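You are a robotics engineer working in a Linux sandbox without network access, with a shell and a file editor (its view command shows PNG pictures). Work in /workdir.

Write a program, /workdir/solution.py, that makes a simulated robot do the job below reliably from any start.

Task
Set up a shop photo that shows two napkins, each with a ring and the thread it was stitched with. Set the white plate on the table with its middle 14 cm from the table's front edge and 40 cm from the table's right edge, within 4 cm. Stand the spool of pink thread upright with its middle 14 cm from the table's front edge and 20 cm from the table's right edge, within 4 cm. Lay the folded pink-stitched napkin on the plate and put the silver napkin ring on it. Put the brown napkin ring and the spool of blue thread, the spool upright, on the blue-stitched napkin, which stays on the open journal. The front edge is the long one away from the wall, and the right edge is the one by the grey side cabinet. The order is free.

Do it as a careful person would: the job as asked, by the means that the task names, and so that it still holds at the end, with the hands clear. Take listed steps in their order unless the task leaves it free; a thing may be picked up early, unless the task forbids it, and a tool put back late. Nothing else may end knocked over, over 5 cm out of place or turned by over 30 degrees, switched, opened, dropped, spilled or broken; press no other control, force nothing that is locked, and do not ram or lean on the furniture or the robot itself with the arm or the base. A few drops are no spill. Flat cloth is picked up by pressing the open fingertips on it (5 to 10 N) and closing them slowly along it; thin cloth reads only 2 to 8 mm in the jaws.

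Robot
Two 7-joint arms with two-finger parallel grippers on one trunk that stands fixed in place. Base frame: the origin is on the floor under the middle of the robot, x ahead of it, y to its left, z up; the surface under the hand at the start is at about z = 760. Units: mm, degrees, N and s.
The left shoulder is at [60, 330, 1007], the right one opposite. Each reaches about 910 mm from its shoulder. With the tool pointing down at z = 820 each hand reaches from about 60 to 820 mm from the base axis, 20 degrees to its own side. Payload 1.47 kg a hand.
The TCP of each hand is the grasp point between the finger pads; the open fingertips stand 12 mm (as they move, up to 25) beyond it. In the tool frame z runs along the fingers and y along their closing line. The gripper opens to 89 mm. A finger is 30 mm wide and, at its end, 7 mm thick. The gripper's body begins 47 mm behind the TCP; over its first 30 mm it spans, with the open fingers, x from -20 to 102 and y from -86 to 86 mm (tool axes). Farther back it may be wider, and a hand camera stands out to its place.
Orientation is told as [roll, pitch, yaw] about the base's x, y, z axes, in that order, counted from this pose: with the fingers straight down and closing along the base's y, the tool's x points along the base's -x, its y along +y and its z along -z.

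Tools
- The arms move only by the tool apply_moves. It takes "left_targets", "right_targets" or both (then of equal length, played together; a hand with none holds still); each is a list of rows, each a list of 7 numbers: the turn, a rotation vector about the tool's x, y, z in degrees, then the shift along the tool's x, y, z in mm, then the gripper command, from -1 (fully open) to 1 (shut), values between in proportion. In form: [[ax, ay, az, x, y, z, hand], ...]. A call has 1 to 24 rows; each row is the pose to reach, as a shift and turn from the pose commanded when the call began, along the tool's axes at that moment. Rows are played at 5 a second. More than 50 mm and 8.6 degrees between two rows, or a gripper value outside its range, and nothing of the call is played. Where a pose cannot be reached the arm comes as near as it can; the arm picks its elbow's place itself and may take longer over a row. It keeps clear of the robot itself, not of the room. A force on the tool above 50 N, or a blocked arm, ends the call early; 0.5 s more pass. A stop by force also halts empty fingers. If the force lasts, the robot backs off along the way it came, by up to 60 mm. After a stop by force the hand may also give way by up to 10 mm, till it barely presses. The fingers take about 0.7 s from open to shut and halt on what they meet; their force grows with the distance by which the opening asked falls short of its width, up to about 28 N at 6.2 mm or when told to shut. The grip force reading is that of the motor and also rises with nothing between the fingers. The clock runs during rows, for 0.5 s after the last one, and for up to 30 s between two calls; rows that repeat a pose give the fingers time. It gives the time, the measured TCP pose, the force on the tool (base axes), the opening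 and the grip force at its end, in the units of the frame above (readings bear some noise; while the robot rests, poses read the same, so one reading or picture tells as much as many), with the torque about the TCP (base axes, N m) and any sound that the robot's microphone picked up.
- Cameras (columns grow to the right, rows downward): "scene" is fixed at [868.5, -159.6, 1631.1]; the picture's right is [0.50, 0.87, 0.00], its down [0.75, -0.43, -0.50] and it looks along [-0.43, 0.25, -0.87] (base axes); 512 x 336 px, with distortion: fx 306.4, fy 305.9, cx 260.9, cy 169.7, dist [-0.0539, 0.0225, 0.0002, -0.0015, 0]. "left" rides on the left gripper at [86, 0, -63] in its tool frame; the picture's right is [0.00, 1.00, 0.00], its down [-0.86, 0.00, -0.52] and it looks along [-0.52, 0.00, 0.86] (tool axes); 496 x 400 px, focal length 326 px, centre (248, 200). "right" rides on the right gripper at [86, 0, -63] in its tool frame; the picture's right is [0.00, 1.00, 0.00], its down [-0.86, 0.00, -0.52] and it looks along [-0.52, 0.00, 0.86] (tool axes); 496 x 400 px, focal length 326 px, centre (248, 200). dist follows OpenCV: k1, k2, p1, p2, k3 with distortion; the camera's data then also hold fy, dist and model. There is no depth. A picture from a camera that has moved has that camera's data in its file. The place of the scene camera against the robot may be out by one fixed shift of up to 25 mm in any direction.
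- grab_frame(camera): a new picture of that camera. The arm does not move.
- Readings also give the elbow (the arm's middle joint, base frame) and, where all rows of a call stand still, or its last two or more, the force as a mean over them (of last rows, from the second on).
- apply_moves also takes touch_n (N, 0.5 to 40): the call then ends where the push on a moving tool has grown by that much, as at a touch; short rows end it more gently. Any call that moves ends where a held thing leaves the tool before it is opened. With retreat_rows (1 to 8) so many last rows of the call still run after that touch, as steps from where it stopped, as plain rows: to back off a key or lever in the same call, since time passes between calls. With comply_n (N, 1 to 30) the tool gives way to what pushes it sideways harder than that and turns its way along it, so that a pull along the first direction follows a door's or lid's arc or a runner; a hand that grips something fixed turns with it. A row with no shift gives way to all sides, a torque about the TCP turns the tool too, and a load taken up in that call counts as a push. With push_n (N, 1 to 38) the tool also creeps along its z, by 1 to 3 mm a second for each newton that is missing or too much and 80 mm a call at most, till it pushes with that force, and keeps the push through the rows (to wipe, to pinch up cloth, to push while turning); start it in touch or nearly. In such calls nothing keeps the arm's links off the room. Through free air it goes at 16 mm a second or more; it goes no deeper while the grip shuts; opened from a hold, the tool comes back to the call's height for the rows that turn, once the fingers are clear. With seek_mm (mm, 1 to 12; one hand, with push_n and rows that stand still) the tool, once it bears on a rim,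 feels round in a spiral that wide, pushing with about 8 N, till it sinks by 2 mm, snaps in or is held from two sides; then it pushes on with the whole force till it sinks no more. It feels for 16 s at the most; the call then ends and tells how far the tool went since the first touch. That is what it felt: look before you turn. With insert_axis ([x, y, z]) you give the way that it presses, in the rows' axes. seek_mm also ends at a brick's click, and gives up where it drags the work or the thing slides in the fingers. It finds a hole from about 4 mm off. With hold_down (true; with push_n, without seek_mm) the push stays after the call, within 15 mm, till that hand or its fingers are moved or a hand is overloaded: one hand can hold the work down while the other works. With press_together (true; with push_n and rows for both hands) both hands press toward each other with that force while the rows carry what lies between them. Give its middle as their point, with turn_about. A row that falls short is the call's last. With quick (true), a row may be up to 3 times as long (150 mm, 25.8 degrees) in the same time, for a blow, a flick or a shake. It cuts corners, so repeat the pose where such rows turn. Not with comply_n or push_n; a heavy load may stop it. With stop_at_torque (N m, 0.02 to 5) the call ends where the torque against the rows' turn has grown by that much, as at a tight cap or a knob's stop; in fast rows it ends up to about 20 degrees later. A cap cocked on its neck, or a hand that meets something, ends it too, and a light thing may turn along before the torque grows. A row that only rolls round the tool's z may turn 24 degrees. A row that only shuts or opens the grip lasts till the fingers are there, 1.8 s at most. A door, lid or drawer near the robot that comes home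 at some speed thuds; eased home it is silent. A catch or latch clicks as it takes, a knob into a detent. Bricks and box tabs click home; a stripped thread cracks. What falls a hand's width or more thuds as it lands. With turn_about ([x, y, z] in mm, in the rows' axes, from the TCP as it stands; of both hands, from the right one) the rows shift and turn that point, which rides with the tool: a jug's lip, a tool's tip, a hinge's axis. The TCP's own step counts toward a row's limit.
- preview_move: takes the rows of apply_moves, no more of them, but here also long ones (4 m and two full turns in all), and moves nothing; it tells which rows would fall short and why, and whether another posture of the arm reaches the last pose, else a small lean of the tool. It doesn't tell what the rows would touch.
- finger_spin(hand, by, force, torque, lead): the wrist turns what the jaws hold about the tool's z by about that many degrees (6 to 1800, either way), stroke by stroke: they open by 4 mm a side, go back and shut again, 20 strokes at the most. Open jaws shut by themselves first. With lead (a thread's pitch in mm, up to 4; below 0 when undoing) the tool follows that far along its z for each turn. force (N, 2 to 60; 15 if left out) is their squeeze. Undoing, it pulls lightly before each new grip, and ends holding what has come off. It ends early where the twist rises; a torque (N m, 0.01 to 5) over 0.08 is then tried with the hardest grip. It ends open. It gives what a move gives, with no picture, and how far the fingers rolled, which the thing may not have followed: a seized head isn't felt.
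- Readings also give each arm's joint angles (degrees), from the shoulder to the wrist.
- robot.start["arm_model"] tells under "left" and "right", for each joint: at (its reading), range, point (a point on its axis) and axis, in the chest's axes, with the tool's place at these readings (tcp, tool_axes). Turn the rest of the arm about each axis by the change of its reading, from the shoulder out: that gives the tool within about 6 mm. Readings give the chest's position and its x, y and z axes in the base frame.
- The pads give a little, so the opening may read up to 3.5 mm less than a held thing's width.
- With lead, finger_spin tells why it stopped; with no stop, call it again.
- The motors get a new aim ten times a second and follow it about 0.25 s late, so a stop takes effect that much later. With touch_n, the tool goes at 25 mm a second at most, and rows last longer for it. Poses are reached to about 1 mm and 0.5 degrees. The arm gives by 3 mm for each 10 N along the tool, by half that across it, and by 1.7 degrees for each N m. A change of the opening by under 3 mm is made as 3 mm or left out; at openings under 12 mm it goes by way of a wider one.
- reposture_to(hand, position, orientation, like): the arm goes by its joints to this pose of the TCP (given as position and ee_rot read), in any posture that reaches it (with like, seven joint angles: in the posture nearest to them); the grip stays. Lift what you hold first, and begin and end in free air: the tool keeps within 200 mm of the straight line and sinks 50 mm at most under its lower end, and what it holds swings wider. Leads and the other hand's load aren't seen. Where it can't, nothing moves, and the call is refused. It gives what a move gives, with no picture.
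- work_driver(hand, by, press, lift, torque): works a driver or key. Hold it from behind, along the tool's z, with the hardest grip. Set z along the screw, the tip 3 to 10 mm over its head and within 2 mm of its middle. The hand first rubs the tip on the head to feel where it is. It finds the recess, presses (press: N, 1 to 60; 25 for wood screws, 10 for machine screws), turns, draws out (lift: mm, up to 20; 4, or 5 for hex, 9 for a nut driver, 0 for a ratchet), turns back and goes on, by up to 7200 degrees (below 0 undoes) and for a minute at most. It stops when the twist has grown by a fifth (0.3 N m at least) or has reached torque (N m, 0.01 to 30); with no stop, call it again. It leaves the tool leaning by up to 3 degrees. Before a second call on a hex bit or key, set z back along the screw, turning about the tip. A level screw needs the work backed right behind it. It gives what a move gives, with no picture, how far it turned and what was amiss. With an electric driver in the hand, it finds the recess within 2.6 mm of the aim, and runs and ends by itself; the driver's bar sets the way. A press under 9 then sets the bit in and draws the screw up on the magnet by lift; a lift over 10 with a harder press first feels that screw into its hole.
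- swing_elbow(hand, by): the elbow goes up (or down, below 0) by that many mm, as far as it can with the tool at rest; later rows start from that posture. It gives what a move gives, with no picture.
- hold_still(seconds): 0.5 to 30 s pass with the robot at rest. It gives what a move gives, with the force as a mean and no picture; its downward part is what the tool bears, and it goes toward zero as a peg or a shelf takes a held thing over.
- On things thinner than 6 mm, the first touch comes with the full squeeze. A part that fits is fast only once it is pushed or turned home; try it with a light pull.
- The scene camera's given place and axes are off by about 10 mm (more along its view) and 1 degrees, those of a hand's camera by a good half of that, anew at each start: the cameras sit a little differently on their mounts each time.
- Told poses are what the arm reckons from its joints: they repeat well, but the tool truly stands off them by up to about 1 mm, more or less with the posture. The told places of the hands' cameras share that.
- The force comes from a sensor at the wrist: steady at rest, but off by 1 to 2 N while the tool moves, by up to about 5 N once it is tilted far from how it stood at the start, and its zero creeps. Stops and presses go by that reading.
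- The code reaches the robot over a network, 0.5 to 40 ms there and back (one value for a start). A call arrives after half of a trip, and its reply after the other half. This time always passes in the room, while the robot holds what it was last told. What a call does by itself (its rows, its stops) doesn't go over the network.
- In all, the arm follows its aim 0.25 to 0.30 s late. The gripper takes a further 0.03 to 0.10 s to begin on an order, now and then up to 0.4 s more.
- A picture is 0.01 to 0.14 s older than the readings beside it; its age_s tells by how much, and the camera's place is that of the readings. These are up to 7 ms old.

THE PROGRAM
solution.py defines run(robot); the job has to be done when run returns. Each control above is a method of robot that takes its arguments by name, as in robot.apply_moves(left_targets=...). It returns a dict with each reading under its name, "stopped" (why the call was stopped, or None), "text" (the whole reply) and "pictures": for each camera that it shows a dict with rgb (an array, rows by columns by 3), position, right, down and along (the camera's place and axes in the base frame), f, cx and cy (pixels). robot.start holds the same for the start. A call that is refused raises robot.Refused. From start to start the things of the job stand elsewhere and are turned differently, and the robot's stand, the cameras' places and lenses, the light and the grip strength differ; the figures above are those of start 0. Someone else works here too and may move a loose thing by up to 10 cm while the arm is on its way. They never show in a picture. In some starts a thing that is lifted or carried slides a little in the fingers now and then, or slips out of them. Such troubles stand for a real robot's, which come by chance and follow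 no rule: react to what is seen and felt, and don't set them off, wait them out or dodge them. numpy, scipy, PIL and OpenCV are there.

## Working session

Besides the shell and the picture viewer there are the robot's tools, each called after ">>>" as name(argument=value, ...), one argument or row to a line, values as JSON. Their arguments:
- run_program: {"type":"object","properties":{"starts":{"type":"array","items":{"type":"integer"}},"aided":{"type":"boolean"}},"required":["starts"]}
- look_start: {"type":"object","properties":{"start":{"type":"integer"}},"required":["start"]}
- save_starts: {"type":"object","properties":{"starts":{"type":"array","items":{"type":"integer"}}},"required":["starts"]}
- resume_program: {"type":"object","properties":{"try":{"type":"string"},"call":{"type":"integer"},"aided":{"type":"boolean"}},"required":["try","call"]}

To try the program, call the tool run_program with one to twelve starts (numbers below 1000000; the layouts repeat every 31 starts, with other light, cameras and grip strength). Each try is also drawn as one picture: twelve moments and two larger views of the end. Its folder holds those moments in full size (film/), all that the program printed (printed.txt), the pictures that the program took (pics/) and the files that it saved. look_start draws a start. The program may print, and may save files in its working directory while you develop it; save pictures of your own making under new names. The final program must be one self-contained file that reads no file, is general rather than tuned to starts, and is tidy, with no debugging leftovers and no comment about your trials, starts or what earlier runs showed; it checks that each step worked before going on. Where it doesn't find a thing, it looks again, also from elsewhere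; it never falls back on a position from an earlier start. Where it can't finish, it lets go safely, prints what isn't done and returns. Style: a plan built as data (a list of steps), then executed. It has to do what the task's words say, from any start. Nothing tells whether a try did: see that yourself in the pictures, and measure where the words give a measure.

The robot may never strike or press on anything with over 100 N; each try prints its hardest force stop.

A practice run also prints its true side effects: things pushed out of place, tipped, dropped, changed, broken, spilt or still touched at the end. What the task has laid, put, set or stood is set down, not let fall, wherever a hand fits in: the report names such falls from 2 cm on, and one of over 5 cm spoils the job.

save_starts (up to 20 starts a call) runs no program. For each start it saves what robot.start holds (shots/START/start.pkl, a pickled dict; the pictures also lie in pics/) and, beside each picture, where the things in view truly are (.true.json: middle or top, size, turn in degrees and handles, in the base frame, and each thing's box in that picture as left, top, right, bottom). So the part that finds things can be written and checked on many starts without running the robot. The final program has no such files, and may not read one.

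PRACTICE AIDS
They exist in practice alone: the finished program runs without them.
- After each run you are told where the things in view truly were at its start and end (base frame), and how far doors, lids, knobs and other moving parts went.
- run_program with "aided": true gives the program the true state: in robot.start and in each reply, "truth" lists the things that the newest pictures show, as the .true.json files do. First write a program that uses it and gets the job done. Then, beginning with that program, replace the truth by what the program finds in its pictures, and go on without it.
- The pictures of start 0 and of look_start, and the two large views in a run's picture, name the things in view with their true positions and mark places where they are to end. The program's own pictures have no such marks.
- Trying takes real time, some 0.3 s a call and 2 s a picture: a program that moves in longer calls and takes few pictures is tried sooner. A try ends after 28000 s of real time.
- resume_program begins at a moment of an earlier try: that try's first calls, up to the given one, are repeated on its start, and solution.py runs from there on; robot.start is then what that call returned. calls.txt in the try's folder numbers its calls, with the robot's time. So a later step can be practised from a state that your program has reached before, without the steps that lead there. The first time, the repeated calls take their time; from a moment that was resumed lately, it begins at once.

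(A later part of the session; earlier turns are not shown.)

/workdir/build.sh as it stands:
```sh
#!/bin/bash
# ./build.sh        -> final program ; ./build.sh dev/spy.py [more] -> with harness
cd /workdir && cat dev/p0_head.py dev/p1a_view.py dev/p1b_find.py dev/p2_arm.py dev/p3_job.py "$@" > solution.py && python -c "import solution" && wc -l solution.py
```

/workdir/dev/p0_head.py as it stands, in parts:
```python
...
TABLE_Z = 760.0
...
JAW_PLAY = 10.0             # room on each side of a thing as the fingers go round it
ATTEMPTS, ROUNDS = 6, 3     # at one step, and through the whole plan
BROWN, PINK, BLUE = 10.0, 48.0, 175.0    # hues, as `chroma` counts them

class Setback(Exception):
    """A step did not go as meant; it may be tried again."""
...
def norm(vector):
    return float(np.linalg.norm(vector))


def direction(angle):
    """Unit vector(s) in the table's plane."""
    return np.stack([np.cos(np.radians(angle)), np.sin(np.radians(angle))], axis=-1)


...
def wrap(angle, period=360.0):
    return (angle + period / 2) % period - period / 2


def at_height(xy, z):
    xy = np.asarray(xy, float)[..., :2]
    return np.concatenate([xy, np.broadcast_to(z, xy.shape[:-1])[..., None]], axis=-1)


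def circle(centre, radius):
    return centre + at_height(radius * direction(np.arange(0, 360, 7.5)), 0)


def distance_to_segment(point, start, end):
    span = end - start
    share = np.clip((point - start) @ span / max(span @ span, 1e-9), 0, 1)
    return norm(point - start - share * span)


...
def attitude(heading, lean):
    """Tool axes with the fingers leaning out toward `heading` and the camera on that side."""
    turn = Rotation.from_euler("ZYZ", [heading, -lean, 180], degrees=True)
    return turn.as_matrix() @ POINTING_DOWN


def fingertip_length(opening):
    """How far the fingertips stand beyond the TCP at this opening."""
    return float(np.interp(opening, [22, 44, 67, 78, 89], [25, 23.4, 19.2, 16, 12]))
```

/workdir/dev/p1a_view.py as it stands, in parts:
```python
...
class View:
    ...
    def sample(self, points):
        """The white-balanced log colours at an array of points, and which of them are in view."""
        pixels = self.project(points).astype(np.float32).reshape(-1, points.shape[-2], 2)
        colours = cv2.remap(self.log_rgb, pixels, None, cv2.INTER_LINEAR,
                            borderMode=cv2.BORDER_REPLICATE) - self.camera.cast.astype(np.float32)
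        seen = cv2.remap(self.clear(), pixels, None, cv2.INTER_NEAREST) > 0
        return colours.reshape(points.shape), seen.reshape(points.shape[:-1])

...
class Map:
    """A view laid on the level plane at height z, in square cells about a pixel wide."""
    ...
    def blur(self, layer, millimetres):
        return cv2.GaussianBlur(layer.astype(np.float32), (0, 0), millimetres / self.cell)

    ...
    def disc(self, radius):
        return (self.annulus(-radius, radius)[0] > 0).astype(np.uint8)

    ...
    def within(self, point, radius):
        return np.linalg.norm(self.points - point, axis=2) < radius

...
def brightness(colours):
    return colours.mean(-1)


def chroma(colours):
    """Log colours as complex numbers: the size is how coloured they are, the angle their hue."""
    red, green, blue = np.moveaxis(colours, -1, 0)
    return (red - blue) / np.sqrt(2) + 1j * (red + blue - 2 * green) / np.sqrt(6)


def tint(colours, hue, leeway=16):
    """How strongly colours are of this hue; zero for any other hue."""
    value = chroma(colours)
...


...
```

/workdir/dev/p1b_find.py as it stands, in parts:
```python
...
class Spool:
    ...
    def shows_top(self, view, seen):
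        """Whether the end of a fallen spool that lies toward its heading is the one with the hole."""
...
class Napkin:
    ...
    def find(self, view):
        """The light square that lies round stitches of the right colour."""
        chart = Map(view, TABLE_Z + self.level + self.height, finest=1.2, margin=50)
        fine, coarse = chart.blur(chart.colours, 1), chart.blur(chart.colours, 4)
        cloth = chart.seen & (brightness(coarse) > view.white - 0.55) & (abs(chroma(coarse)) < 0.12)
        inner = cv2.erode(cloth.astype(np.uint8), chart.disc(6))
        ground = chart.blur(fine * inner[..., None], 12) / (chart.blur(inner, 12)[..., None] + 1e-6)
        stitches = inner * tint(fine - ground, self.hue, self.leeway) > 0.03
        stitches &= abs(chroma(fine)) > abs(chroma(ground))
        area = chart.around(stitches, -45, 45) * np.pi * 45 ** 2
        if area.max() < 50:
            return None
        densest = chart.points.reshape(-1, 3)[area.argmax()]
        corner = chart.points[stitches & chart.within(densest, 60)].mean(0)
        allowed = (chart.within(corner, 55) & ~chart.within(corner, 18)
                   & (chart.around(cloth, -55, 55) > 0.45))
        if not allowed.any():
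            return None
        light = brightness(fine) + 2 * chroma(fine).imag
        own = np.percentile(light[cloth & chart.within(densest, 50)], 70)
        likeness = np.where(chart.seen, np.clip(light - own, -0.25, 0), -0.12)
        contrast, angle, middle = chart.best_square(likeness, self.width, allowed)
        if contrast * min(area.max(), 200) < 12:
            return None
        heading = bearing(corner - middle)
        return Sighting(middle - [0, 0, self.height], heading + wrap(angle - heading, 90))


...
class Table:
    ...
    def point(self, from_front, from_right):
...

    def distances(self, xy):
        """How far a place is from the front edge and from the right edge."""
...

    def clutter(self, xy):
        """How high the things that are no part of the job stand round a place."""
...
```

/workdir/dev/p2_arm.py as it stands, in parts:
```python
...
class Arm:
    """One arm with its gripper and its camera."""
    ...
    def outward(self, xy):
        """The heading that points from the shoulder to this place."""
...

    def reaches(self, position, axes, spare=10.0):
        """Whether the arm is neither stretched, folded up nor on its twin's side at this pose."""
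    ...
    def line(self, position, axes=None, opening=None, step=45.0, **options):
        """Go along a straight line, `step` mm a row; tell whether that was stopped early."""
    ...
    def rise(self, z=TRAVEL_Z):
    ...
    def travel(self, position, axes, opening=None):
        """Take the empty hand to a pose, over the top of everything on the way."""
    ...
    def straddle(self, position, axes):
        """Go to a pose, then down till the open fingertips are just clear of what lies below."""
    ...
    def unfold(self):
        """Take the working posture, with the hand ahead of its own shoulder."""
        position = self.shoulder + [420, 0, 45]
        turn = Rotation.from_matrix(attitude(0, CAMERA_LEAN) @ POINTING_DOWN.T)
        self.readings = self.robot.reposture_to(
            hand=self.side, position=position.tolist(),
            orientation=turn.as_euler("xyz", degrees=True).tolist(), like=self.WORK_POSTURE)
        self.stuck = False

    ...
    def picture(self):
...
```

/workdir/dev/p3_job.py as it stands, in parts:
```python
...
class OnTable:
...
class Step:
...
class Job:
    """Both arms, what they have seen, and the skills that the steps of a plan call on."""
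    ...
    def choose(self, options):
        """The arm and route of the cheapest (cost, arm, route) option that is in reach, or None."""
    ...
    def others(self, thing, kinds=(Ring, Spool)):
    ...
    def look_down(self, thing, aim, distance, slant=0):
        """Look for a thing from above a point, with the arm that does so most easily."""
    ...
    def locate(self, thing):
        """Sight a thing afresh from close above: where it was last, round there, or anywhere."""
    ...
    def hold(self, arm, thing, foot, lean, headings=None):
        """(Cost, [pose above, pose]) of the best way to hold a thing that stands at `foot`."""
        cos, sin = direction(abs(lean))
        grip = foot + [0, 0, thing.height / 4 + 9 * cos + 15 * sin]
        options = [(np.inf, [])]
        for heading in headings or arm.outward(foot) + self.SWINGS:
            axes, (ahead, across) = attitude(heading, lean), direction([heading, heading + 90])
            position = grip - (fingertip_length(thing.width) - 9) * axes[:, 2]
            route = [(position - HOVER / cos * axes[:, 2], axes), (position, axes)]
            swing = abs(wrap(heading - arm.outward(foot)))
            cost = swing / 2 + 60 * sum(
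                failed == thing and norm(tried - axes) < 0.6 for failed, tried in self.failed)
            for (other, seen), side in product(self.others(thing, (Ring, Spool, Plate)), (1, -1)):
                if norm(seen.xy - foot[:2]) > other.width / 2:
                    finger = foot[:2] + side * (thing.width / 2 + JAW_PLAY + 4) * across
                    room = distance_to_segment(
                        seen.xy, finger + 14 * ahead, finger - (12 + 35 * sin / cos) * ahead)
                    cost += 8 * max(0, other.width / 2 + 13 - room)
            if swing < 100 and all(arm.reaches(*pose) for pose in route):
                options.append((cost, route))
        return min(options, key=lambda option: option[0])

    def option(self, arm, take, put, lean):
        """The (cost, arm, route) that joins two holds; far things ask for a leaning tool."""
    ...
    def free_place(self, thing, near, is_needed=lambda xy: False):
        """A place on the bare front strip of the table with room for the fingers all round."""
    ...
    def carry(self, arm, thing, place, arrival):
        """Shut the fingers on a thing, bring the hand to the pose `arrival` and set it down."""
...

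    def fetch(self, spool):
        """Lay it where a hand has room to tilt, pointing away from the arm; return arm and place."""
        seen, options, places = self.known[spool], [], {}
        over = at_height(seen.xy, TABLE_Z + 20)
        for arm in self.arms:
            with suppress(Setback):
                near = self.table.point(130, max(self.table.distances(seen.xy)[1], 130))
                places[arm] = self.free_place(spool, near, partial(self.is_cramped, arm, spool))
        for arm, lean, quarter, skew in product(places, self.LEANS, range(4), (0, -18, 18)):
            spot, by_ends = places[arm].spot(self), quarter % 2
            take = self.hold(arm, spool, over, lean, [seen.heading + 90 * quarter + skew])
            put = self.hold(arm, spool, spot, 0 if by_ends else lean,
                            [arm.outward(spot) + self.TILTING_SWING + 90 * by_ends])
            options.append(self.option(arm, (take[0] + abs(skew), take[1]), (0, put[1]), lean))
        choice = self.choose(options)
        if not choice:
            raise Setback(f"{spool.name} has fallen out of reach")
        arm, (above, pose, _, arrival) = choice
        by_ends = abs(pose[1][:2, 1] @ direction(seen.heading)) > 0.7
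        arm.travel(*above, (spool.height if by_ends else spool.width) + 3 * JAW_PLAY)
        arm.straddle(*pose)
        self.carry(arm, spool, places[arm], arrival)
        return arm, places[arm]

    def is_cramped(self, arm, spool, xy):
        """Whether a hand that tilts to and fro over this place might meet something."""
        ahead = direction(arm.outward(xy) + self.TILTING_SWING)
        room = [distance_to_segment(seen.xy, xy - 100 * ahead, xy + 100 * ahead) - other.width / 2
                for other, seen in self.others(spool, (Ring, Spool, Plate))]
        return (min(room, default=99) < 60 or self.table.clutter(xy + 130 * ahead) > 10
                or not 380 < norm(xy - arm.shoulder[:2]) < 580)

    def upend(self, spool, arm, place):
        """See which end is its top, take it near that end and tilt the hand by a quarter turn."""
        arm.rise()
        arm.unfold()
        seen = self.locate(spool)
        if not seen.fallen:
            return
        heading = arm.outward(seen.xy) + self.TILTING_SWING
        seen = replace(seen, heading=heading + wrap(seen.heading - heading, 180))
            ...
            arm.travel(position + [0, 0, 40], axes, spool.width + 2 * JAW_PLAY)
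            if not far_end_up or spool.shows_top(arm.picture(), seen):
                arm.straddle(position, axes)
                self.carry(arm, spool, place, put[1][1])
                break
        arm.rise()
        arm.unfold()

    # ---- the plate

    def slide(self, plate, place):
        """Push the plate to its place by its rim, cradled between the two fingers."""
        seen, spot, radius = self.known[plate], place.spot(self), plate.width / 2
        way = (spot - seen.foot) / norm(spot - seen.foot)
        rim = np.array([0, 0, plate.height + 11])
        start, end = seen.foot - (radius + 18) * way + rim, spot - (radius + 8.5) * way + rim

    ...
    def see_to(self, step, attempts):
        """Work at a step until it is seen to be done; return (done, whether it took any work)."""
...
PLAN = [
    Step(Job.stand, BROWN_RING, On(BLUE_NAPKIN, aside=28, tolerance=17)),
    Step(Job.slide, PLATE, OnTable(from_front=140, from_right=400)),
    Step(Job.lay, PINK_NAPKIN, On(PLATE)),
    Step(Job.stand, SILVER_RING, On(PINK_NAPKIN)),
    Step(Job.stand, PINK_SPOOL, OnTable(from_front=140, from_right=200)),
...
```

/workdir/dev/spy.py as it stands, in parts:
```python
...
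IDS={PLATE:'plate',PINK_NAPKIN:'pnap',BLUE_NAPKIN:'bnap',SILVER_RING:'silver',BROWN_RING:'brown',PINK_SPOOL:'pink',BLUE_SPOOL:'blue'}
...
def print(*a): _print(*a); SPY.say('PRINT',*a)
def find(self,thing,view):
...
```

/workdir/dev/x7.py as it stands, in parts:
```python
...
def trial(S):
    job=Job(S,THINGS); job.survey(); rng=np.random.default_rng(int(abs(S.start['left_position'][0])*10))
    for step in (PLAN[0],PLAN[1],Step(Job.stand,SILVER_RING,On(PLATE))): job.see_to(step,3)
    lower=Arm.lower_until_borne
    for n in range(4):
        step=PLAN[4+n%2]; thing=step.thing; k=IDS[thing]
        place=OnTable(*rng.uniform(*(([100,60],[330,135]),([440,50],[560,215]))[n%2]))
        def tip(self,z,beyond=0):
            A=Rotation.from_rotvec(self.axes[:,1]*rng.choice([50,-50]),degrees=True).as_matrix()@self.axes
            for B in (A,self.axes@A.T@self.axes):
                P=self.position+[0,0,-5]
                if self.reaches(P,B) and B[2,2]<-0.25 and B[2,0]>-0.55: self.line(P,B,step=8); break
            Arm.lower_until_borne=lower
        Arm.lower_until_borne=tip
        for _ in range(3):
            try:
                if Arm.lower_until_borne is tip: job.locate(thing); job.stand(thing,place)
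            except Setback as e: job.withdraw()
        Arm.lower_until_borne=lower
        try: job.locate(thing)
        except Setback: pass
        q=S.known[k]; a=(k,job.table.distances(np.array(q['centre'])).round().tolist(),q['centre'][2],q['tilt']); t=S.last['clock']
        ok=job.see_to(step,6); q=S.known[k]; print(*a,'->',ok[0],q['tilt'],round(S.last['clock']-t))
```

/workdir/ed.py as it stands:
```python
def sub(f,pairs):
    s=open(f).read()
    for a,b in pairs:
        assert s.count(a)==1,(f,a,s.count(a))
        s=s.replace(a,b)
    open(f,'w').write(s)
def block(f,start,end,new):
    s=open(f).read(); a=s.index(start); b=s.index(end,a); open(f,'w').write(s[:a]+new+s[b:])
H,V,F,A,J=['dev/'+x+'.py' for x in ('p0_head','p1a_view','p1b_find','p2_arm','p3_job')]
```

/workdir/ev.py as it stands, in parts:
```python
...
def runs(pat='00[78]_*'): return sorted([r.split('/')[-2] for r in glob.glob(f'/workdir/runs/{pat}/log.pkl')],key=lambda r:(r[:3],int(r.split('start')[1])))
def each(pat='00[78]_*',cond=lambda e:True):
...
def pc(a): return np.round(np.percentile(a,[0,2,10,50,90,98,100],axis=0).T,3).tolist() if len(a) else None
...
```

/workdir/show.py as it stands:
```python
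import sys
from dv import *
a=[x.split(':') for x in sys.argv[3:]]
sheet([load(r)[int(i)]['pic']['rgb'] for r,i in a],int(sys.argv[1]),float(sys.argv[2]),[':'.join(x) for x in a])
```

```bash
cd /workdir && n=$(grep -n "fell short" runs/029_start29/log.txt | head -1 | cut -d: -f1); sed -n "$((n-8)),$((n+135))p" runs/029_start29/log.txt | grep -v "locate:pink\( upend stand:pink\)\? \(left\|right\) \[" | sed 's/stand:pink//; s/ None//g; s/F \[[^]]*,\([^],]*\)\]/F\1/; s/the force on the tool.*/touch/' | cut -c1-150
```

```text
PREVIEW locate:pink right hand would fall short: row 1 (row 1: joint 3 at its end (1 is at the shoulder); short by 41.0 mm and 14.0 degrees; another p
PREVIEW locate:pink right hand would fall short: row 1 (row 1: joint 3, 5, 7 at its end (1 is at the shoulder); short by 215.0 mm and 40.0 degrees; an
PREVIEW locate:pink right hand would fall short: row 1 (row 1: joint 3, 5, 7 at its end (1 is at the shoulder); short by 191.0 mm and 34.0 degrees; an
PRINT Setback with the pink spool: the right hand fell short of its aim
reposture right
pic 36 right locate:pink
   TRUE pink [532.0, -115.0, 783.0] -> [328.0, -72.0, 774.0] 90
   saw pink [326.4 -75.8 760. ] 44  err 4.1 
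225.0 fetch  right [326.5, -75.7, 867.4] F -0.2 w 57.6 0.0  
228.0 fetch  right [326.2, -75.8, 815.3] F -0.1 w 57.6 0.1  
231.3 fetch  right [326.7, -76.0, 781.2] F 0.6 w 57.6 0.1 stopped in row 14 (right hand): touch
232.3 fetch  right [326.6, -76.1, 784.4] F -0.3 w 57.6 0.0  
234.3 fetch  right [326.8, -76.0, 784.7] F 0.4 w 24.0 1.1  
235.6 fetch  right [326.6, -76.2, 784.7] F -0.2 w 16.3 22.5  
237.2 fetch  right [326.6, -76.2, 784.7] F -0.2 w 30.4 0.2  
239.0 fetch  right [326.1, -76.2, 837.0] F -0.2 w 30.4 0.1  
PRINT Setback with the pink spool: the fingers missed the pink spool
240.2 withdraw right [325.7, -75.8, 895.1] F -0.3 w 30.4 0.0  
pic 37 right locate:pink
   TRUE pink [328.0, -72.0, 774.0] -> [327.0, -76.0, 774.0] 90
   saw pink [325.5 -78.6 760. ] 42  err 3.0 
245.9 fetch  right [276.1, -641.6, 1004.8] F -0.2 w 88.8 0.1  
250.1 fetch  left [324.7, -79.3, 895.2] F 0.2 w 72.8 0.2  
251.1 fetch  left [325.6, -78.4, 867.1] F 0.0 w 72.8 0.0  
254.1 fetch  left [325.3, -78.2, 816.1] F -0.1 w 72.8 0.2  
257.6 fetch  left [325.5, -79.4, 777.9] F 0.6 w 72.8 0.5 stopped in row 15 (left hand): touch
258.5 fetch  left [325.0, -79.1, 781.6] F 0.0 w 72.8 0.0  
260.8 fetch  left [326.1, -79.6, 783.9] F 4.1 w 43.2 25.6  
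261.7 fetch  left [326.1, -79.6, 783.9] F 4.1 w 43.2 25.3  
263.3 fetch  left [324.9, -78.9, 814.8] F -0.6 w 43.2 25.6  
265.9 fetch  left [332.3, -8.8, 815.9] F -0.2 w 43.2 24.9  
267.7 fetch  left [333.0, -8.8, 802.3] F 0.1 w 43.2 24.9  
268.7 fetch  left [332.0, -8.9, 801.4] F -0.2 w 43.2 24.9  
269.6 fetch  left [331.9, -7.9, 800.2] F -0.3 w 43.2 25.6  
270.6 fetch  left [332.2, -9.0, 798.1] F -0.2 w 43.2 25.3  
271.6 fetch  left [332.1, -9.0, 798.1] F -0.2 w 43.2 25.2  
272.6 fetch  left [333.4, -8.9, 795.7] F -0.1 w 43.2 25.0  
273.6 fetch  left [332.3, -8.7, 795.6] F 0.2 w 43.2 24.7  
274.6 fetch  left [331.5, -8.9, 793.6] F -0.2 w 43.2 25.2  
275.5 fetch  left [332.5, -9.0, 792.6] F -0.4 w 43.2 24.9  
276.5 fetch  left [332.3, -8.7, 791.5] F -0.3 w 43.2 24.7  
277.5 fetch  left [332.4, -8.8, 790.4] F -0.6 w 43.2 25.2  
278.5 fetch  left [332.4, -8.5, 789.4] F -0.4 w 43.2 25.1  
279.5 fetch  left [332.4, -8.8, 788.0] F -0.3 w 43.2 25.3  
280.4 fetch  left [332.5, -9.0, 786.5] F -0.3 w 43.2 25.2  
281.4 fetch  left [332.4, -8.7, 785.3] F -0.4 w 43.2 24.6  
282.4 fetch  left [332.5, -8.7, 784.5] F -0.1 w 43.2 25.2  
283.4 fetch  left [331.7, -9.0, 784.2] F 3.0 w 43.2 24.5  
285.0 fetch  left [331.7, -9.4, 782.4] F -0.3 w 57.3 0.1  
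286.7 fetch  left [331.9, -9.8, 835.0] F -0.3 w 57.3 0.0  
288.1 upend  left [331.6, -9.7, 894.3] F -0.2 w 57.3 0.1  
reposture left
pic 38 left locate:pink upend 
   TRUE pink [327.0, -76.0, 774.0] -> [325.0, -11.0, 774.0] 90
   saw pink [324.6 -10.4 760. ] 106  err 0.7 
PRINT Setback with the pink spool: the pink spool lies where the hand can't tilt
pic 39 left locate:pink
   saw pink [324.7 -10.5 760. ] 106  err 0.6 
298.0 fetch  left [324.9, -11.0, 867.5] F 0.1 w 57.9 0.0  
300.9 fetch  left [324.7, -9.7, 815.3] F -0.1 w 57.9 0.1  
304.3 fetch  left [324.8, -10.4, 781.5] F 0.8 w 57.9 0.1 stopped in row 14 (left hand): touch
305.2 fetch  left [324.7, -11.1, 785.3] F -0.1 w 57.9 0.0  
307.2 fetch  left [324.6, -10.3, 785.3] F -0.2 w 24.0 0.1  
308.8 fetch  left [324.6, -10.3, 785.4] F 0.1 w 16.3 26.9  
309.8 fetch  left [324.8, -11.4, 785.2] F 2.8 w 16.3 27.2  
311.4 fetch  left [324.5, -10.5, 784.8] F 2.2 w 30.4 0.1  
313.1 fetch  left [325.3, -10.9, 836.3] F -0.4 w 30.4 0.1  
PRINT Setback with the pink spool: the fingers missed the pink spool
314.3 withdraw left [324.3, -11.1, 895.3] F -0.6 w 30.4 0.1  
pic 40 left locate:pink
   TRUE pink [325.0, -11.0, 774.0] -> [352.0, 13.0, 922.0] 78
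   MISS pink
pic 41 left locate:pink
   TRUE pink [352.0, 13.0, 922.0] -> [379.0, -23.0, 1056.0] 78
   saw plate [358.8 237.6 760. ] 0  err 15.8 WRONG
   MISS pink
pic 42 left locate:pink
   TRUE pink [379.0, -23.0, 1056.0] -> [367.0, -6.0, 921.0] 90
   MISS pink
pic 43 left locate:pink
   TRUE pink [367.0, -6.0, 921.0] -> [390.0, 79.0, 965.0] 42
   MISS pink
pic 44 left locate:pink
   TRUE pink [390.0, 79.0, 965.0] -> [363.0, 113.0, 989.0] 78
   MISS pink
pic 45 left locate:pink
   TRUE pink [363.0, 113.0, 989.0] -> [256.0, -15.0, 989.0] 78
   MISS pink
pic 46 left locate:pink
   TRUE pink [256.0, -15.0, 989.0] -> [309.0, -21.0, 965.0] 42
   MISS pink
pic 47 left locate:pink
   TRUE pink [309.0, -21.0, 965.0] -> [372.0, -57.0, 1037.0] 78
   MISS pink
pic 48 left locate:pink
   TRUE pink [372.0, -57.0, 1037.0] -> [479.0, 47.0, 1013.0] 42
   MISS pink
pic 49 left locate:pink
   TRUE pink [479.0, 47.0, 1013.0] -> [684.0, 32.0, 1014.0] 42
   MISS pink
pic 50 left locate:pink
   TRUE pink [684.0, 32.0, 1014.0] -> [373.0, 185.0, 1037.0] 78
   MISS pink
pic 51 left locate:pink
   TRUE pink [373.0, 185.0, 1037.0] -> [452.0, 239.0, 1013.0] 42
   saw brown [744.5 170.1 785. ] 0  err 25.5 WRONG
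   MISS pink
pic 52 left locate:pink
   TRUE pink [452.0, 239.0, 1013.0] -> [666.0, 229.0, 1013.0] 42
   MISS pink
pic 53 left locate:pink
   TRUE pink [666.0, 229.0, 1013.0] -> [351.0, 434.0, 1035.0] 78
   MISS pink
pic 54 left locate:pink
   TRUE pink [351.0, 434.0, 1035.0] -> [433.0, 414.0, 1014.0] 42
   saw pnap [728.7 392.8 763. ] 150  err 401.2 WRONG
   MISS pink
pic 55 left locate:pink
   TRUE pink [433.0, 414.0, 1014.0] -> [654.0, 414.0, 1013.0] 42
```

```bash
cd /workdir && cat > t11.py <<'E'
from ev import *
from multiprocessing import Pool
cv2.setNumThreads(1)
def job(pat):
  out=[]
  for r,i,e,view in each(pat,cond=lambda e:e['tag'].split()[0] not in ('down','shut','set','push','lift','over') and not e['tag'].startswith('follow')):
    if 'bnap' not in e['known'] or 'pnap' not in e['known'] or r=='013_start16': continue
    red=np.array(e['known']['bnap']['centre'])+[-62,252,0]; pink=np.array(e['known']['pnap']['centre'])
    todo=[(k,c) for k,c in (('red',red),('pink',pink)) if view.sample(circle(c,55))[1].mean()>.8]
    if not todo: continue
    chart = Map(view, TABLE_Z + 6, finest=1.2, margin=0)
    fine, coarse = chart.blur(chart.colours, 1), chart.blur(chart.colours, 4)
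    cloth = chart.seen & (brightness(coarse) > view.white - 0.55) & (abs(chroma(coarse)) < 0.12)
    inner = cv2.erode(cloth.astype(np.uint8), chart.disc(6))
    ground = chart.blur(fine * inner[..., None], 12) / (chart.blur(inner, 12)[..., None] + 1e-6)
    s=(inner*tint(fine-ground,60,25)>0.03)&(abs(chroma(fine))>abs(chroma(ground)))
    w=(inner*tint(fine-ground,45,45)>0.03)&(abs(chroma(fine))>abs(chroma(ground)))
    for k,c in todo:
        m=chart.within(view.slide(c,766),85)
        out.append((k,r,i,(s&m).sum()*chart.cell**2,(w&m).sum()*chart.cell**2,np.angle(chroma(fine-ground)[w&m].sum(),deg=True),(tint(coarse,200,35)>0.2)[chart.within(view.slide(c,766),50)].sum()*chart.cell**2))
  return out
with Pool(2) as p: R=sum(p.map(job,runs('0*')),[])
for k in ('red','pink'):
    X=[x for x in R if x[0]==k]; print(k,len(X)); print('  area',pc([x[3] for x in X])); print('  wide',pc([x[4] for x in X])); print('  hue',pc([x[5] for x in X if x[3]>20])); print('  teal',pc([x[6] for x in X]))
print([(x[1],x[2],round(x[3]),round(x[5])) for x in R if x[0]=='red' and x[3]>30])
E
time python t11.py; python show.py 2 1 029_start29:54 029_start29:55
```

```text
red 46
  area [0.0, 1.296, 6.48, 37.44, 121.68, 127.008, 129.6]
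  wide [7.2, 13.68, 15.84, 139.68, 380.16, 385.056, 390.24]
  hue [31.023, 31.518, 32.366, 33.513, 45.563, 58.701, 66.695]
  teal [1565.28, 1566.576, 1581.84, 2065.68, 2480.4, 2516.256, 2521.44]
pink 368
  area [99.36, 221.414, 303.724, 410.4, 477.072, 505.901, 662.4]
  wide [118.08, 231.869, 303.724, 417.6, 478.08, 512.15, 666.72]
  hue [39.865, 44.007, 44.963, 46.271, 47.93, 49.597, 65.118]
  teal [0.0, 0.0, 0.0, 0.0, 0.0, 0.0, 0.0]
[('024_start25', 53, 30, 34), ('024_start25', 55, 94, 34), ('024_start25', 56, 65, 40), ('024_start25', 81, 33, 33), ('024_start25', 82, 127, 42), ('024_start25', 102, 69, 33), ('024_start25', 103, 130, 42), ('024_start25', 123, 40, 33), ('024_start25', 124, 115, 42), ('028_start26', 58, 89, 32), ('028_start26', 71, 125, 33), ('028_start26', 88, 117, 33), ('028_start26', 100, 125, 34), ('028_start26', 112, 121, 33), ('028_start26', 124, 121, 34), ('028_start26', 137, 101, 33), ('028_start27', 86, 35, 32), ('028_start27', 98, 56, 31), ('028_start27', 99, 32, 67), ('028_start27', 127, 86, 32), ('029_start29', 54, 95, 34), ('029_start29', 75, 32, 33), ('029_start29', 77, 122, 34), ('029_start29', 89, 62, 33), ('029_start29', 101, 63, 33), ('029_start29', 113, 89, 34), ('029_start29', 125, 94, 34), ('029_start29', 153, 84, 33)]
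real	0m32.553s
user	0m58.892s
sys	0m2.744s
```

View /workdir/v/m.png

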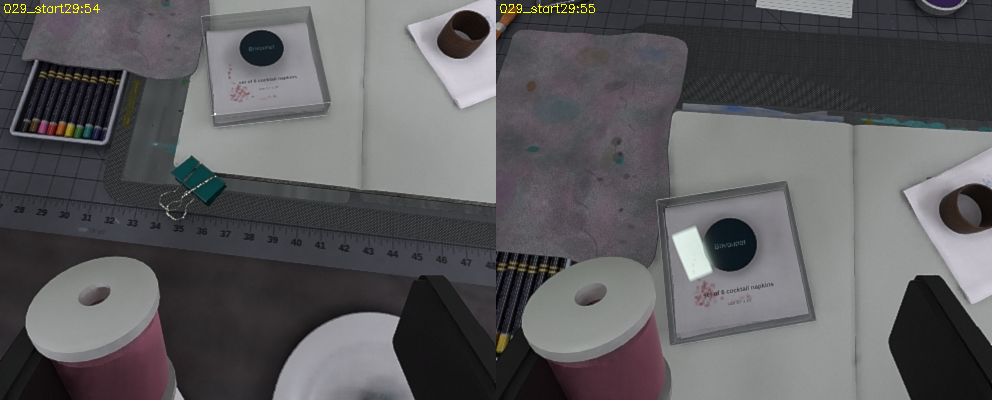

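```bash
cd /workdir && python - <<'E'
from ed import *
sub(H,[("BROWN, PINK, BLUE = 10.0, 48.0, 175.0 ","BROWN, PINK, BLUE, TEAL = 10, 48, 175, 205 ")])
sub(F,[('''        if contrast * min(area.max(), 200) < 12:
''','''        boxed = np.mean(tint(coarse[chart.within(middle, 50)], TEAL, 20) > 0.2) > 0.1    # its label
        if boxed or contrast * min(area.max(), 200) < 12:
''')])
sub(J,[('''        cos, sin = direction(abs(lean))
        grip = foot + [0, 0, thing.height / 4 + 9 * cos + 15 * sin]
        options = [(np.inf, [])]
''','''        (cos, sin), options = direction(lean), [(np.inf, [])]
'''),
('''            axes, (ahead, across) = attitude(heading, lean), direction([heading, heading + 90])
            position = grip - (fingertip_length(thing.width) - 9) * axes[:, 2]
''','''            position, axes = gripping(thing, foot, heading, lean)
            ahead, across = direction([heading, heading + 90])
''')])
sub(H,[('''[25, 23.4, 19.2, 16, 12]))
''','''[25, 23.4, 19.2, 16, 12]))


def gripping(thing, foot, heading, lean):
    """The pose at which the fingers cover the upper two thirds of a thing that stands at `foot`."""
    axes, (cos, sin) = attitude(heading, lean), direction(abs(lean))
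    pad = foot + [0, 0, thing.height / 3 + 9 * cos + 15 * sin]
    return pad - (fingertip_length(thing.width) - 9) * axes[:, 2], axes
''')])
block(J,"    def fetch(self","    # ---- the plate",'''    def fetch(self, spool):
        """Lay it where a hand has room to tilt, pointing away from the arm; return arm and place.

        It is taken by its ends or else by one flange, since a finger jams between the two.
        """
        seen, options, places = self.known[spool], [], {}
        for arm in self.arms:
            with suppress(Setback):
                near = self.table.point(130, max(self.table.distances(seen.xy)[1], 130))
                places[arm] = self.free_place(spool, near, partial(self.is_cramped, arm, spool))
        for arm, lean, quarter, skew in product(places, self.LEANS, range(4), (0, -18, 18)):
            spot, heading, by_ends = places[arm].spot(self), seen.heading + 90 * quarter, quarter % 2
            over = at_height(seen.xy - (0 if by_ends else 12) * direction(heading), TABLE_Z + 18)
            cost, take = self.hold(arm, spool, over, lean, [heading + skew])
            _, put = self.hold(arm, spool, spot - [0, 0, 9], 0 if by_ends else lean,
                               [arm.outward(spot) + self.TILTING_SWING + 90 * by_ends])
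            options.append(self.option(arm, (cost + abs(skew), take), (0, put), lean))
        choice = self.choose(options)
        if not choice:
            raise Setback(f"{spool.name} has fallen out of reach")
        arm, (above, (position, axes), _, arrival) = choice
        by_ends = abs(axes[:2, 1] @ direction(seen.heading)) > 0.7
        arm.travel(*above, (spool.height if by_ends else spool.width) + 3 * JAW_PLAY)
        arm.straddle(position, axes)
        self.carry(arm, spool, places[arm], arrival)
        return arm, places[arm]

    def is_cramped(self, arm, spool, xy):
        """Whether a hand that tilts to and fro over this place might meet something."""
        ahead = direction(arm.outward(xy) + self.TILTING_SWING)
        room = [distance_to_segment(seen.xy, xy - 100 * ahead, xy + 100 * ahead) - other.width / 2
                for other, seen in self.others(spool, (Ring, Spool, Plate))]
        return (min(room, default=99) < 60 or self.table.clutter(xy + 130 * ahead) > 10
                or not 415 < norm(xy - arm.shoulder[:2]) < 530)

    def upend(self, spool, arm, place):
        """See which end is its top, take it by that flange and tilt the hand by a quarter turn."""
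        arm.unfold()
        seen = self.locate(spool)
        if not seen.fallen:
            return
        heading = arm.outward(seen.xy) + self.TILTING_SWING
        seen = replace(seen, heading=heading + wrap(seen.heading - heading, 180))
        for end, first_lean, last_lean in ((1, -30, 58), (-1, 58, -30)):
            flange = seen.foot + at_height(11 * end * direction(seen.heading), 0)
            position, axes = gripping(spool, flange, seen.heading, first_lean)
            above, arrival = position + [0, 0, 45], gripping(spool, place.spot(self), heading, last_lean)
            if not self.choose([(0, arm, [(above, axes), (position, axes), arrival])]):
                raise Setback(f"{spool.name} lies where the hand can't tilt")
            arm.travel(above, axes, spool.width + 2 * JAW_PLAY)
            if end < 0 or spool.shows_top(arm.picture(), seen):
                break
        arm.straddle(position, axes)
        self.carry(arm, spool, place, arrival)
        arm.unfold()

''')
sub(A,[('''        position = self.shoulder + [420, 0, 45]
''','''        with suppress(Setback):
            self.rise()
        position = self.shoulder + [420, 0, 45]
''')])
block('dev/x7.py',"    lower=Arm.lower","        try: job.locate(thing)\n",'''    for n in range(4):
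        step=PLAN[4+n%2]; thing=step.thing; k=IDS[thing]
        place=OnTable(*rng.uniform(*(([100,90],[330,135]),([440,90],[530,215]))[n%2]))
        job.see_to(Step(Job.stand,thing,place),3); arm=job.at_work
        for _ in range(3):
            if S.known[k]['tilt']>45: break
            c=np.array(S.known[k]['centre']); d=at_height(direction(rng.uniform(-20,200)),0)
            for lean in (0,20,36,52):
                P,A=gripping(thing,c-[0,0,3],arm.outward(c),lean)
                if arm.reaches(P+[50,0,70],A): break
            arm.travel(P-40*d+[0,0,40],A,0); arm.line(P-40*d,A,step=10); arm.line(P+12*d,A,step=10); arm.rise(); job.look_down(thing,c-[0,0,21],210)
''')
E
./build.sh dev/spy.py dev/x7.py; python - <<'E'
from ev import *
for r,i,e,v in each('029_start29'):
    if i in (54,77,113,125):
        red=np.array(e['known']['bnap']['centre'])+[-62,252,24]; ch=Map(v,809); z=chroma(ch.blur(ch.colours,4))[ch.within(red,40)]; print(pc(np.angle(z[abs(z)>.3],deg=True)%360),Napkin('',60,25,3).find(v))
E
```

```text
1304 solution.py
[184.266, 185.097, 185.623, 186.619, 188.719, 189.387, 189.542] None
[184.324, 184.859, 185.351, 186.505, 188.418, 188.799, 188.911] None
[184.678, 185.046, 185.423, 186.69, 188.497, 188.988, 189.173] None
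[184.45, 184.886, 185.351, 186.544, 188.196, 188.657, 188.891] None
```

>>> run_program(
  starts=[29,26,28],
  aided=true,
)

```text
start 29: the program ran to its end; ended at 797 s after 578 calls; force stops 0; side effects: none; picture: runs/030_start29/film.png
truly, at the start (base frame, mm): white plate middle [378.0, 135.0, 768.0], turned 173.0 degrees; table front strip top [345.0, 630.0, 760.0], turned -90.0 degrees; thread spool middle [532.0, -115.0, 783.0], turned 133.0 degrees; thread spool middle [622.0, -111.0, 783.0], turned 144.0 degrees; blue stitched napkin middle [766.0, 143.0, 785.0], its own corners [[850.0, 118.0, 783.0], [848.0, 124.0, 785.0], [844.0, 121.0, 786.0], [845.0, 119.0, 786.0]], 27% lying open; napkin ring middle [454.0, -62.0, 774.0], turned 178.0 degrees; pink stitched napkin middle [345.0, 510.0, 762.0], its own corners [[258.0, 510.0, 761.0], [261.0, 505.0, 762.0], [263.0, 508.0, 763.0], [262.0, 511.0, 763.0]], 27% lying open; napkin ring middle [360.0, -62.0, 774.0], turned -6.0 degrees; right clip lever middle [564.0, 70.0, 788.0], turned to -1.3 degrees (shut -29.0, open 20.0); binder clip middle [552.0, 61.0, 780.0], turned -52.0 degrees; left clip lever middle [562.0, 448.0, 788.0], turned to -1.4 degrees (shut -29.0, open 20.0); binder clip middle [549.0, 456.0, 780.0], turned -123.0 degrees; napkin box lid middle [700.0, 393.0, 808.0], turned to -0.0 degrees (shut 0.0, open 150.0); art journal middle [719.0, 166.0, 775.0], turned -90.0 degrees; clear napkin box middle [704.0, 394.0, 795.0], turned -76.0 degrees; red stitched napkin middle [704.0, 395.0, 786.0], its own corners [[630.0, 439.0, 786.0], [630.0, 436.0, 786.0], [634.0, 437.0, 788.0], [634.0, 440.0, 788.0]], 27% lying open
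truly, at the end (base frame, mm): white plate middle [355.0, 251.0, 768.0], turned 172.0 degrees; table front strip top [345.0, 630.0, 760.0], turned -90.0 degrees; thread spool middle [353.0, 51.0, 781.0], turned 156.0 degrees; thread spool middle [754.0, 110.0, 807.0], turned -149.0 degrees; blue stitched napkin middle [766.0, 143.0, 785.0], its own corners [[850.0, 118.0, 783.0], [848.0, 124.0, 785.0], [844.0, 121.0, 786.0], [845.0, 119.0, 786.0]], 27% lying open; napkin ring middle [770.0, 170.0, 799.0], turned -148.0 degrees; pink stitched napkin middle [345.0, 510.0, 762.0], its own corners [[258.0, 510.0, 761.0], [261.0, 505.0, 762.0], [263.0, 508.0, 763.0], [262.0, 511.0, 763.0]], 27% lying open; napkin ring middle [355.0, 252.0, 780.0], turned 30.0 degrees; art journal middle [719.0, 166.0, 775.0], turned -90.0 degrees; stained plastic board middle [727.0, 129.0, 767.0], turned -90.0 degrees; glass work board middle [766.0, 251.0, 764.0], turned -90.0 degrees; journal cover middle [720.0, 375.0, 776.0], turned to -0.0 degrees (shut 180.0, open 0.0); napkin box lid middle [700.0, 393.0, 808.0], turned to -0.0 degrees (shut 0.0, open 150.0); clear napkin box middle [704.0, 395.0, 795.0], turned -76.0 degrees; red stitched napkin middle [704.0, 395.0, 786.0], its own corners [[630.0, 440.0, 786.0], [630.0, 436.0, 786.0], [634.0, 437.0, 788.0], [634.0, 440.0, 788.0]], 27% lying open; ink bottle middle [931.0, 10.0, 799.0], turned -10.0 degrees
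truly, parts that move: right clip lever turns from -29 (shut) to 20 (open) degrees: -1.3 at the start, -1.3 to -0.7 on the way, -1.3 at the end; left clip lever turns from -29 (shut) to 20 (open) degrees: -1.4 at the start, -1.4 to -1.4 on the way, -1.4 at the end; napkin box lid turns from 0 (shut) to 150 (open) degrees: -0 at the start, -0 to -0 on the way, -0 at the end; journal cover turns from 180 (shut) to 0 (open) degrees: -0 at the start, -0 to -0 on the way, -0 at the end; basket handle turns from 0 (shut) to 180 (open) degrees: -0 at the start, -0 to -0 on the way, -0 at the end
Setback with the pink spool: the right hand fell short of its aim
Setback with the pink spool: the right hand fell short of its aim
Setback with the pink spool: the right hand fell short of its aim
Setback with the pink spool: the right hand fell short of its aim
Setback with the pink spool: the right hand fell short of its aim
Setback with the pink spool: the right hand fell short of its aim
pink [178.0, 191.0] 781.0 0 -> False 0 58
blue [482.0, 181.0] 789.0 0 -> True 0 47
pink [183.0, 141.0] 781.0 0 -> True 0 39
hole 0.13
Setback with the blue spool: the left hand fell short of its aim
hole 0.11
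blue [448.0, 136.0] 782.0 89 -> True 0 222

start 26: the program ran to its end; ended at 716 s after 548 calls; force stops 0; side effects: thread blue tipped; thread blue on the floor; picture: runs/030_start26/film.png
truly, at the start (base frame, mm): white plate middle [467.0, 130.0, 768.0], turned -117.0 degrees; thread spool middle [609.0, -98.0, 783.0], turned 90.0 degrees; thread spool middle [685.0, -104.0, 783.0], turned 10.0 degrees; blue stitched napkin middle [866.0, 143.0, 785.0], its own corners [[950.0, 118.0, 783.0], [948.0, 124.0, 785.0], [944.0, 121.0, 786.0], [945.0, 119.0, 786.0]], 27% lying open; napkin ring middle [548.0, -86.0, 774.0], turned 35.0 degrees; pink stitched napkin middle [445.0, 510.0, 762.0], its own corners [[358.0, 510.0, 761.0], [361.0, 505.0, 762.0], [363.0, 508.0, 763.0], [362.0, 511.0, 763.0]], 27% lying open; napkin ring middle [439.0, -79.0, 774.0], turned 109.0 degrees; right clip lever middle [664.0, 70.0, 788.0], turned to -1.3 degrees (shut -29.0, open 20.0); binder clip middle [652.0, 61.0, 780.0], turned -52.0 degrees; left clip lever middle [662.0, 448.0, 788.0], turned to -1.4 degrees (shut -29.0, open 20.0)
truly, at the end (base frame, mm): white plate middle [450.0, 251.0, 768.0], turned -116.0 degrees; blue stitched napkin middle [867.0, 145.0, 785.0], its own corners [[950.0, 120.0, 783.0], [949.0, 126.0, 785.0], [945.0, 123.0, 786.0], [945.0, 121.0, 786.0]], 27% lying open; napkin ring middle [870.0, 171.0, 799.0], turned 64.0 degrees; pink stitched napkin middle [445.0, 510.0, 762.0], its own corners [[358.0, 510.0, 761.0], [361.0, 505.0, 762.0], [363.0, 508.0, 763.0], [362.0, 511.0, 763.0]], 27% lying open; ink pencil middle [789.0, 577.0, 768.0], turned -90.0 degrees; ink pencil middle [787.0, 566.0,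 768.0], turned -90.0 degrees; ink pencil middle [790.0, 588.0, 768.0], turned -90.0 degrees; ink pencil middle [787.0, 598.0, 768.0], turned -90.0 degrees; ink pencil middle [789.0, 609.0, 768.0], turned -90.0 degrees; ink pencil middle [790.0, 619.0, 768.0], turned -90.0 degrees; ink pencil middle [787.0, 630.0, 768.0], turned -90.0 degrees; pencil tin middle [790.0, 615.0, 769.0], turned -90.0 degrees; ink pencil middle [789.0, 641.0, 768.0], turned -90.0 degrees; ink pencil middle [790.0, 651.0, 768.0], turned -90.0 degrees; ink pencil middle [787.0, 662.0, 768.0], turned -90.0 degrees; left clip lever middle [663.0, 451.0, 788.0], turned to -1.4 degrees (shut -29.0, open 20.0)
truly, parts that move: right clip lever turns from -29 (shut) to 20 (open) degrees: -1.3 at the start, -1.3 to -0.7 on the way, -1.3 at the end; left clip lever turns from -29 (shut) to 20 (open) degrees: -1.4 at the start, -1.4 to -1.4 on the way, -1.4 at the end; napkin box lid turns from 0 (shut) to 150 (open) degrees: -0 at the start, -0 to -0 on the way, -0 at the end; journal cover turns from 180 (shut) to 0 (open) degrees: -0 at the start, -0 to -0 on the way, -0 at the end; basket handle turns from 0 (shut) to 180 (open) degrees: -0 at the start, -0 to -0 on the way, -0 at the end
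Setback with the pink spool: the pink spool is not seen where it was
pink [173.0, 166.0] 781.0 0 -> True 0 43
blue [465.0, 193.0] 789.0 0 -> True 0 58
Setback with the pink spool: the left hand fell short of its aim
Setback with the pink spool: the left hand fell short of its aim
Setback with the pink spool: the left hand fell short of its aim
pink [160.0, 231.0] 781.0 0 -> True 0 32
Setback with the blue spool: the blue spool was not found
blue [598.0, -158.0] 14.0 90 -> False 90 45

start 28: the program ran to its end; ended at 341 s after 243 calls; force stops 0; side effects: none; picture: runs/030_start28/film.png
truly, at the start (base frame, mm): white plate middle [383.0, 72.0, 768.0], turned -31.0 degrees; table front strip top [395.0, 580.0, 760.0], turned -90.0 degrees; thread spool middle [632.0, -150.0, 783.0], turned -166.0 degrees; thread spool middle [780.0, -175.0, 783.0], turned 137.0 degrees; blue stitched napkin middle [816.0, 93.0, 785.0], its own corners [[900.0, 68.0, 783.0], [898.0, 74.0, 785.0], [894.0, 71.0, 786.0], [895.0, 69.0, 786.0]], 27% lying open; napkin ring middle [441.0, -150.0, 774.0], turned -76.0 degrees; pink stitched napkin middle [395.0, 460.0, 762.0], its own corners [[308.0, 460.0, 761.0], [311.0, 455.0, 762.0], [313.0, 458.0, 763.0], [312.0, 461.0, 763.0]], 27% lying open; napkin ring middle [345.0, -147.0, 774.0], turned 174.0 degrees; right clip lever middle [614.0, 20.0, 788.0], turned to -1.3 degrees (shut -29.0, open 20.0); binder clip middle [602.0, 11.0, 780.0], turned -52.0 degrees; left clip lever middle [612.0, 398.0, 788.0], turned to -1.4 degrees (shut -29.0, open 20.0); binder clip middle [599.0, 406.0, 780.0], turned -123.0 degrees; art journal middle [769.0, 116.0, 775.0], turned -90.0 degrees; napkin box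 lid middle [750.0, 343.0, 808.0], turned to -0.0 degrees (shut 0.0, open 150.0); stained plastic board middle [777.0, 79.0, 767.0], turned -90.0 degrees; clear napkin box middle [754.0, 344.0, 795.0], turned -76.0 degrees
truly, at the end (base frame, mm): white plate middle [401.0, 203.0, 768.0], turned -31.0 degrees; table front strip top [395.0, 580.0, 760.0], turned -90.0 degrees; thread spool middle [400.0, 0.0, 781.0], turned -148.0 degrees; thread spool middle [772.0, -36.0, 789.0], turned 147.0 degrees; blue stitched napkin middle [816.0, 93.0, 785.0], its own corners [[900.0, 68.0, 783.0], [898.0, 74.0, 785.0], [894.0, 71.0, 786.0], [895.0, 69.0, 786.0]], 27% lying open; napkin ring middle [822.0, 119.0, 799.0], turned -39.0 degrees; pink stitched napkin middle [395.0, 460.0, 762.0], its own corners [[308.0, 460.0, 761.0], [311.0, 455.0, 762.0], [313.0, 458.0, 763.0], [312.0, 461.0, 763.0]], 27% lying open; napkin ring middle [402.0, 204.0, 780.0], turned -148.0 degrees; right clip lever middle [614.0, 20.0, 788.0], turned to -1.3 degrees (shut -29.0, open 20.0); stained plastic board middle [777.0, 79.0, 767.0], turned -90.0 degrees; basket handle middle [937.0, -166.0, 835.0], turned to -0.0 degrees (shut 0.0, open 180.0); ink bottle middle [938.0, -123.0, 799.0], turned -90.0 degrees; art journal middle [769.0, 116.0, 775.0], turned -90.0 degrees; ink bottle middle [981.0, -40.0, 799.0], turned -10.0 degrees; ink bottle middle [986.0, -95.0, 798.0], turned -50.0 degrees; wire basket middle [990.0, -62.0, 802.0], turned -117.0 degrees
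truly, parts that move: right clip lever turns from -29 (shut) to 20 (open) degrees: -1.3 at the start, -1.3 to -1.3 on the way, -1.3 at the end; left clip lever turns from -29 (shut) to 20 (open) degrees: -1.4 at the start, -1.4 to -1.4 on the way, -1.4 at the end; napkin box lid turns from 0 (shut) to 150 (open) degrees: -0 at the start, -0 to -0 on the way, -0 at the end; journal cover turns from 180 (shut) to 0 (open) degrees: -0 at the start, -0 to -0 on the way, -0 at the end; basket handle turns from 0 (shut) to 180 (open) degrees: -0 at the start, -0 to -0 on the way, -0 at the end
pink [231.0, 171.0] 781.0 0 -> True 0 33
EXC ion.py", line 1277, in run
    try: trial(S)
         ~~~~~^^^
  File "solution.py", line 1300, in trial
    arm.travel(P-40*d+[0,0,40],A,0); arm.line(P-40*d,A,step=10); arm.line(P+12*d,A,step=10); arm.rise(); job.look_down(thing,c-[0,0,21],210)
    ~~~~~~~~~~^^^^^^^^^^^^^^^^^^^^^
  File "solution.py", line 619, in travel
    self.go(at_height(position, TRAVEL_Z), axes, opening)
    ~~~~~~~^^^^^^^^^^^^^^^^^^^^^^^^^^^^^^^^^^^^^^^^^^^^^^
  File "solution.py", line 608, in go
    raise Setback(f"the {self.side} hand fell short of its aim")
<run_path>.Setback: the right hand fell short of its aim
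```

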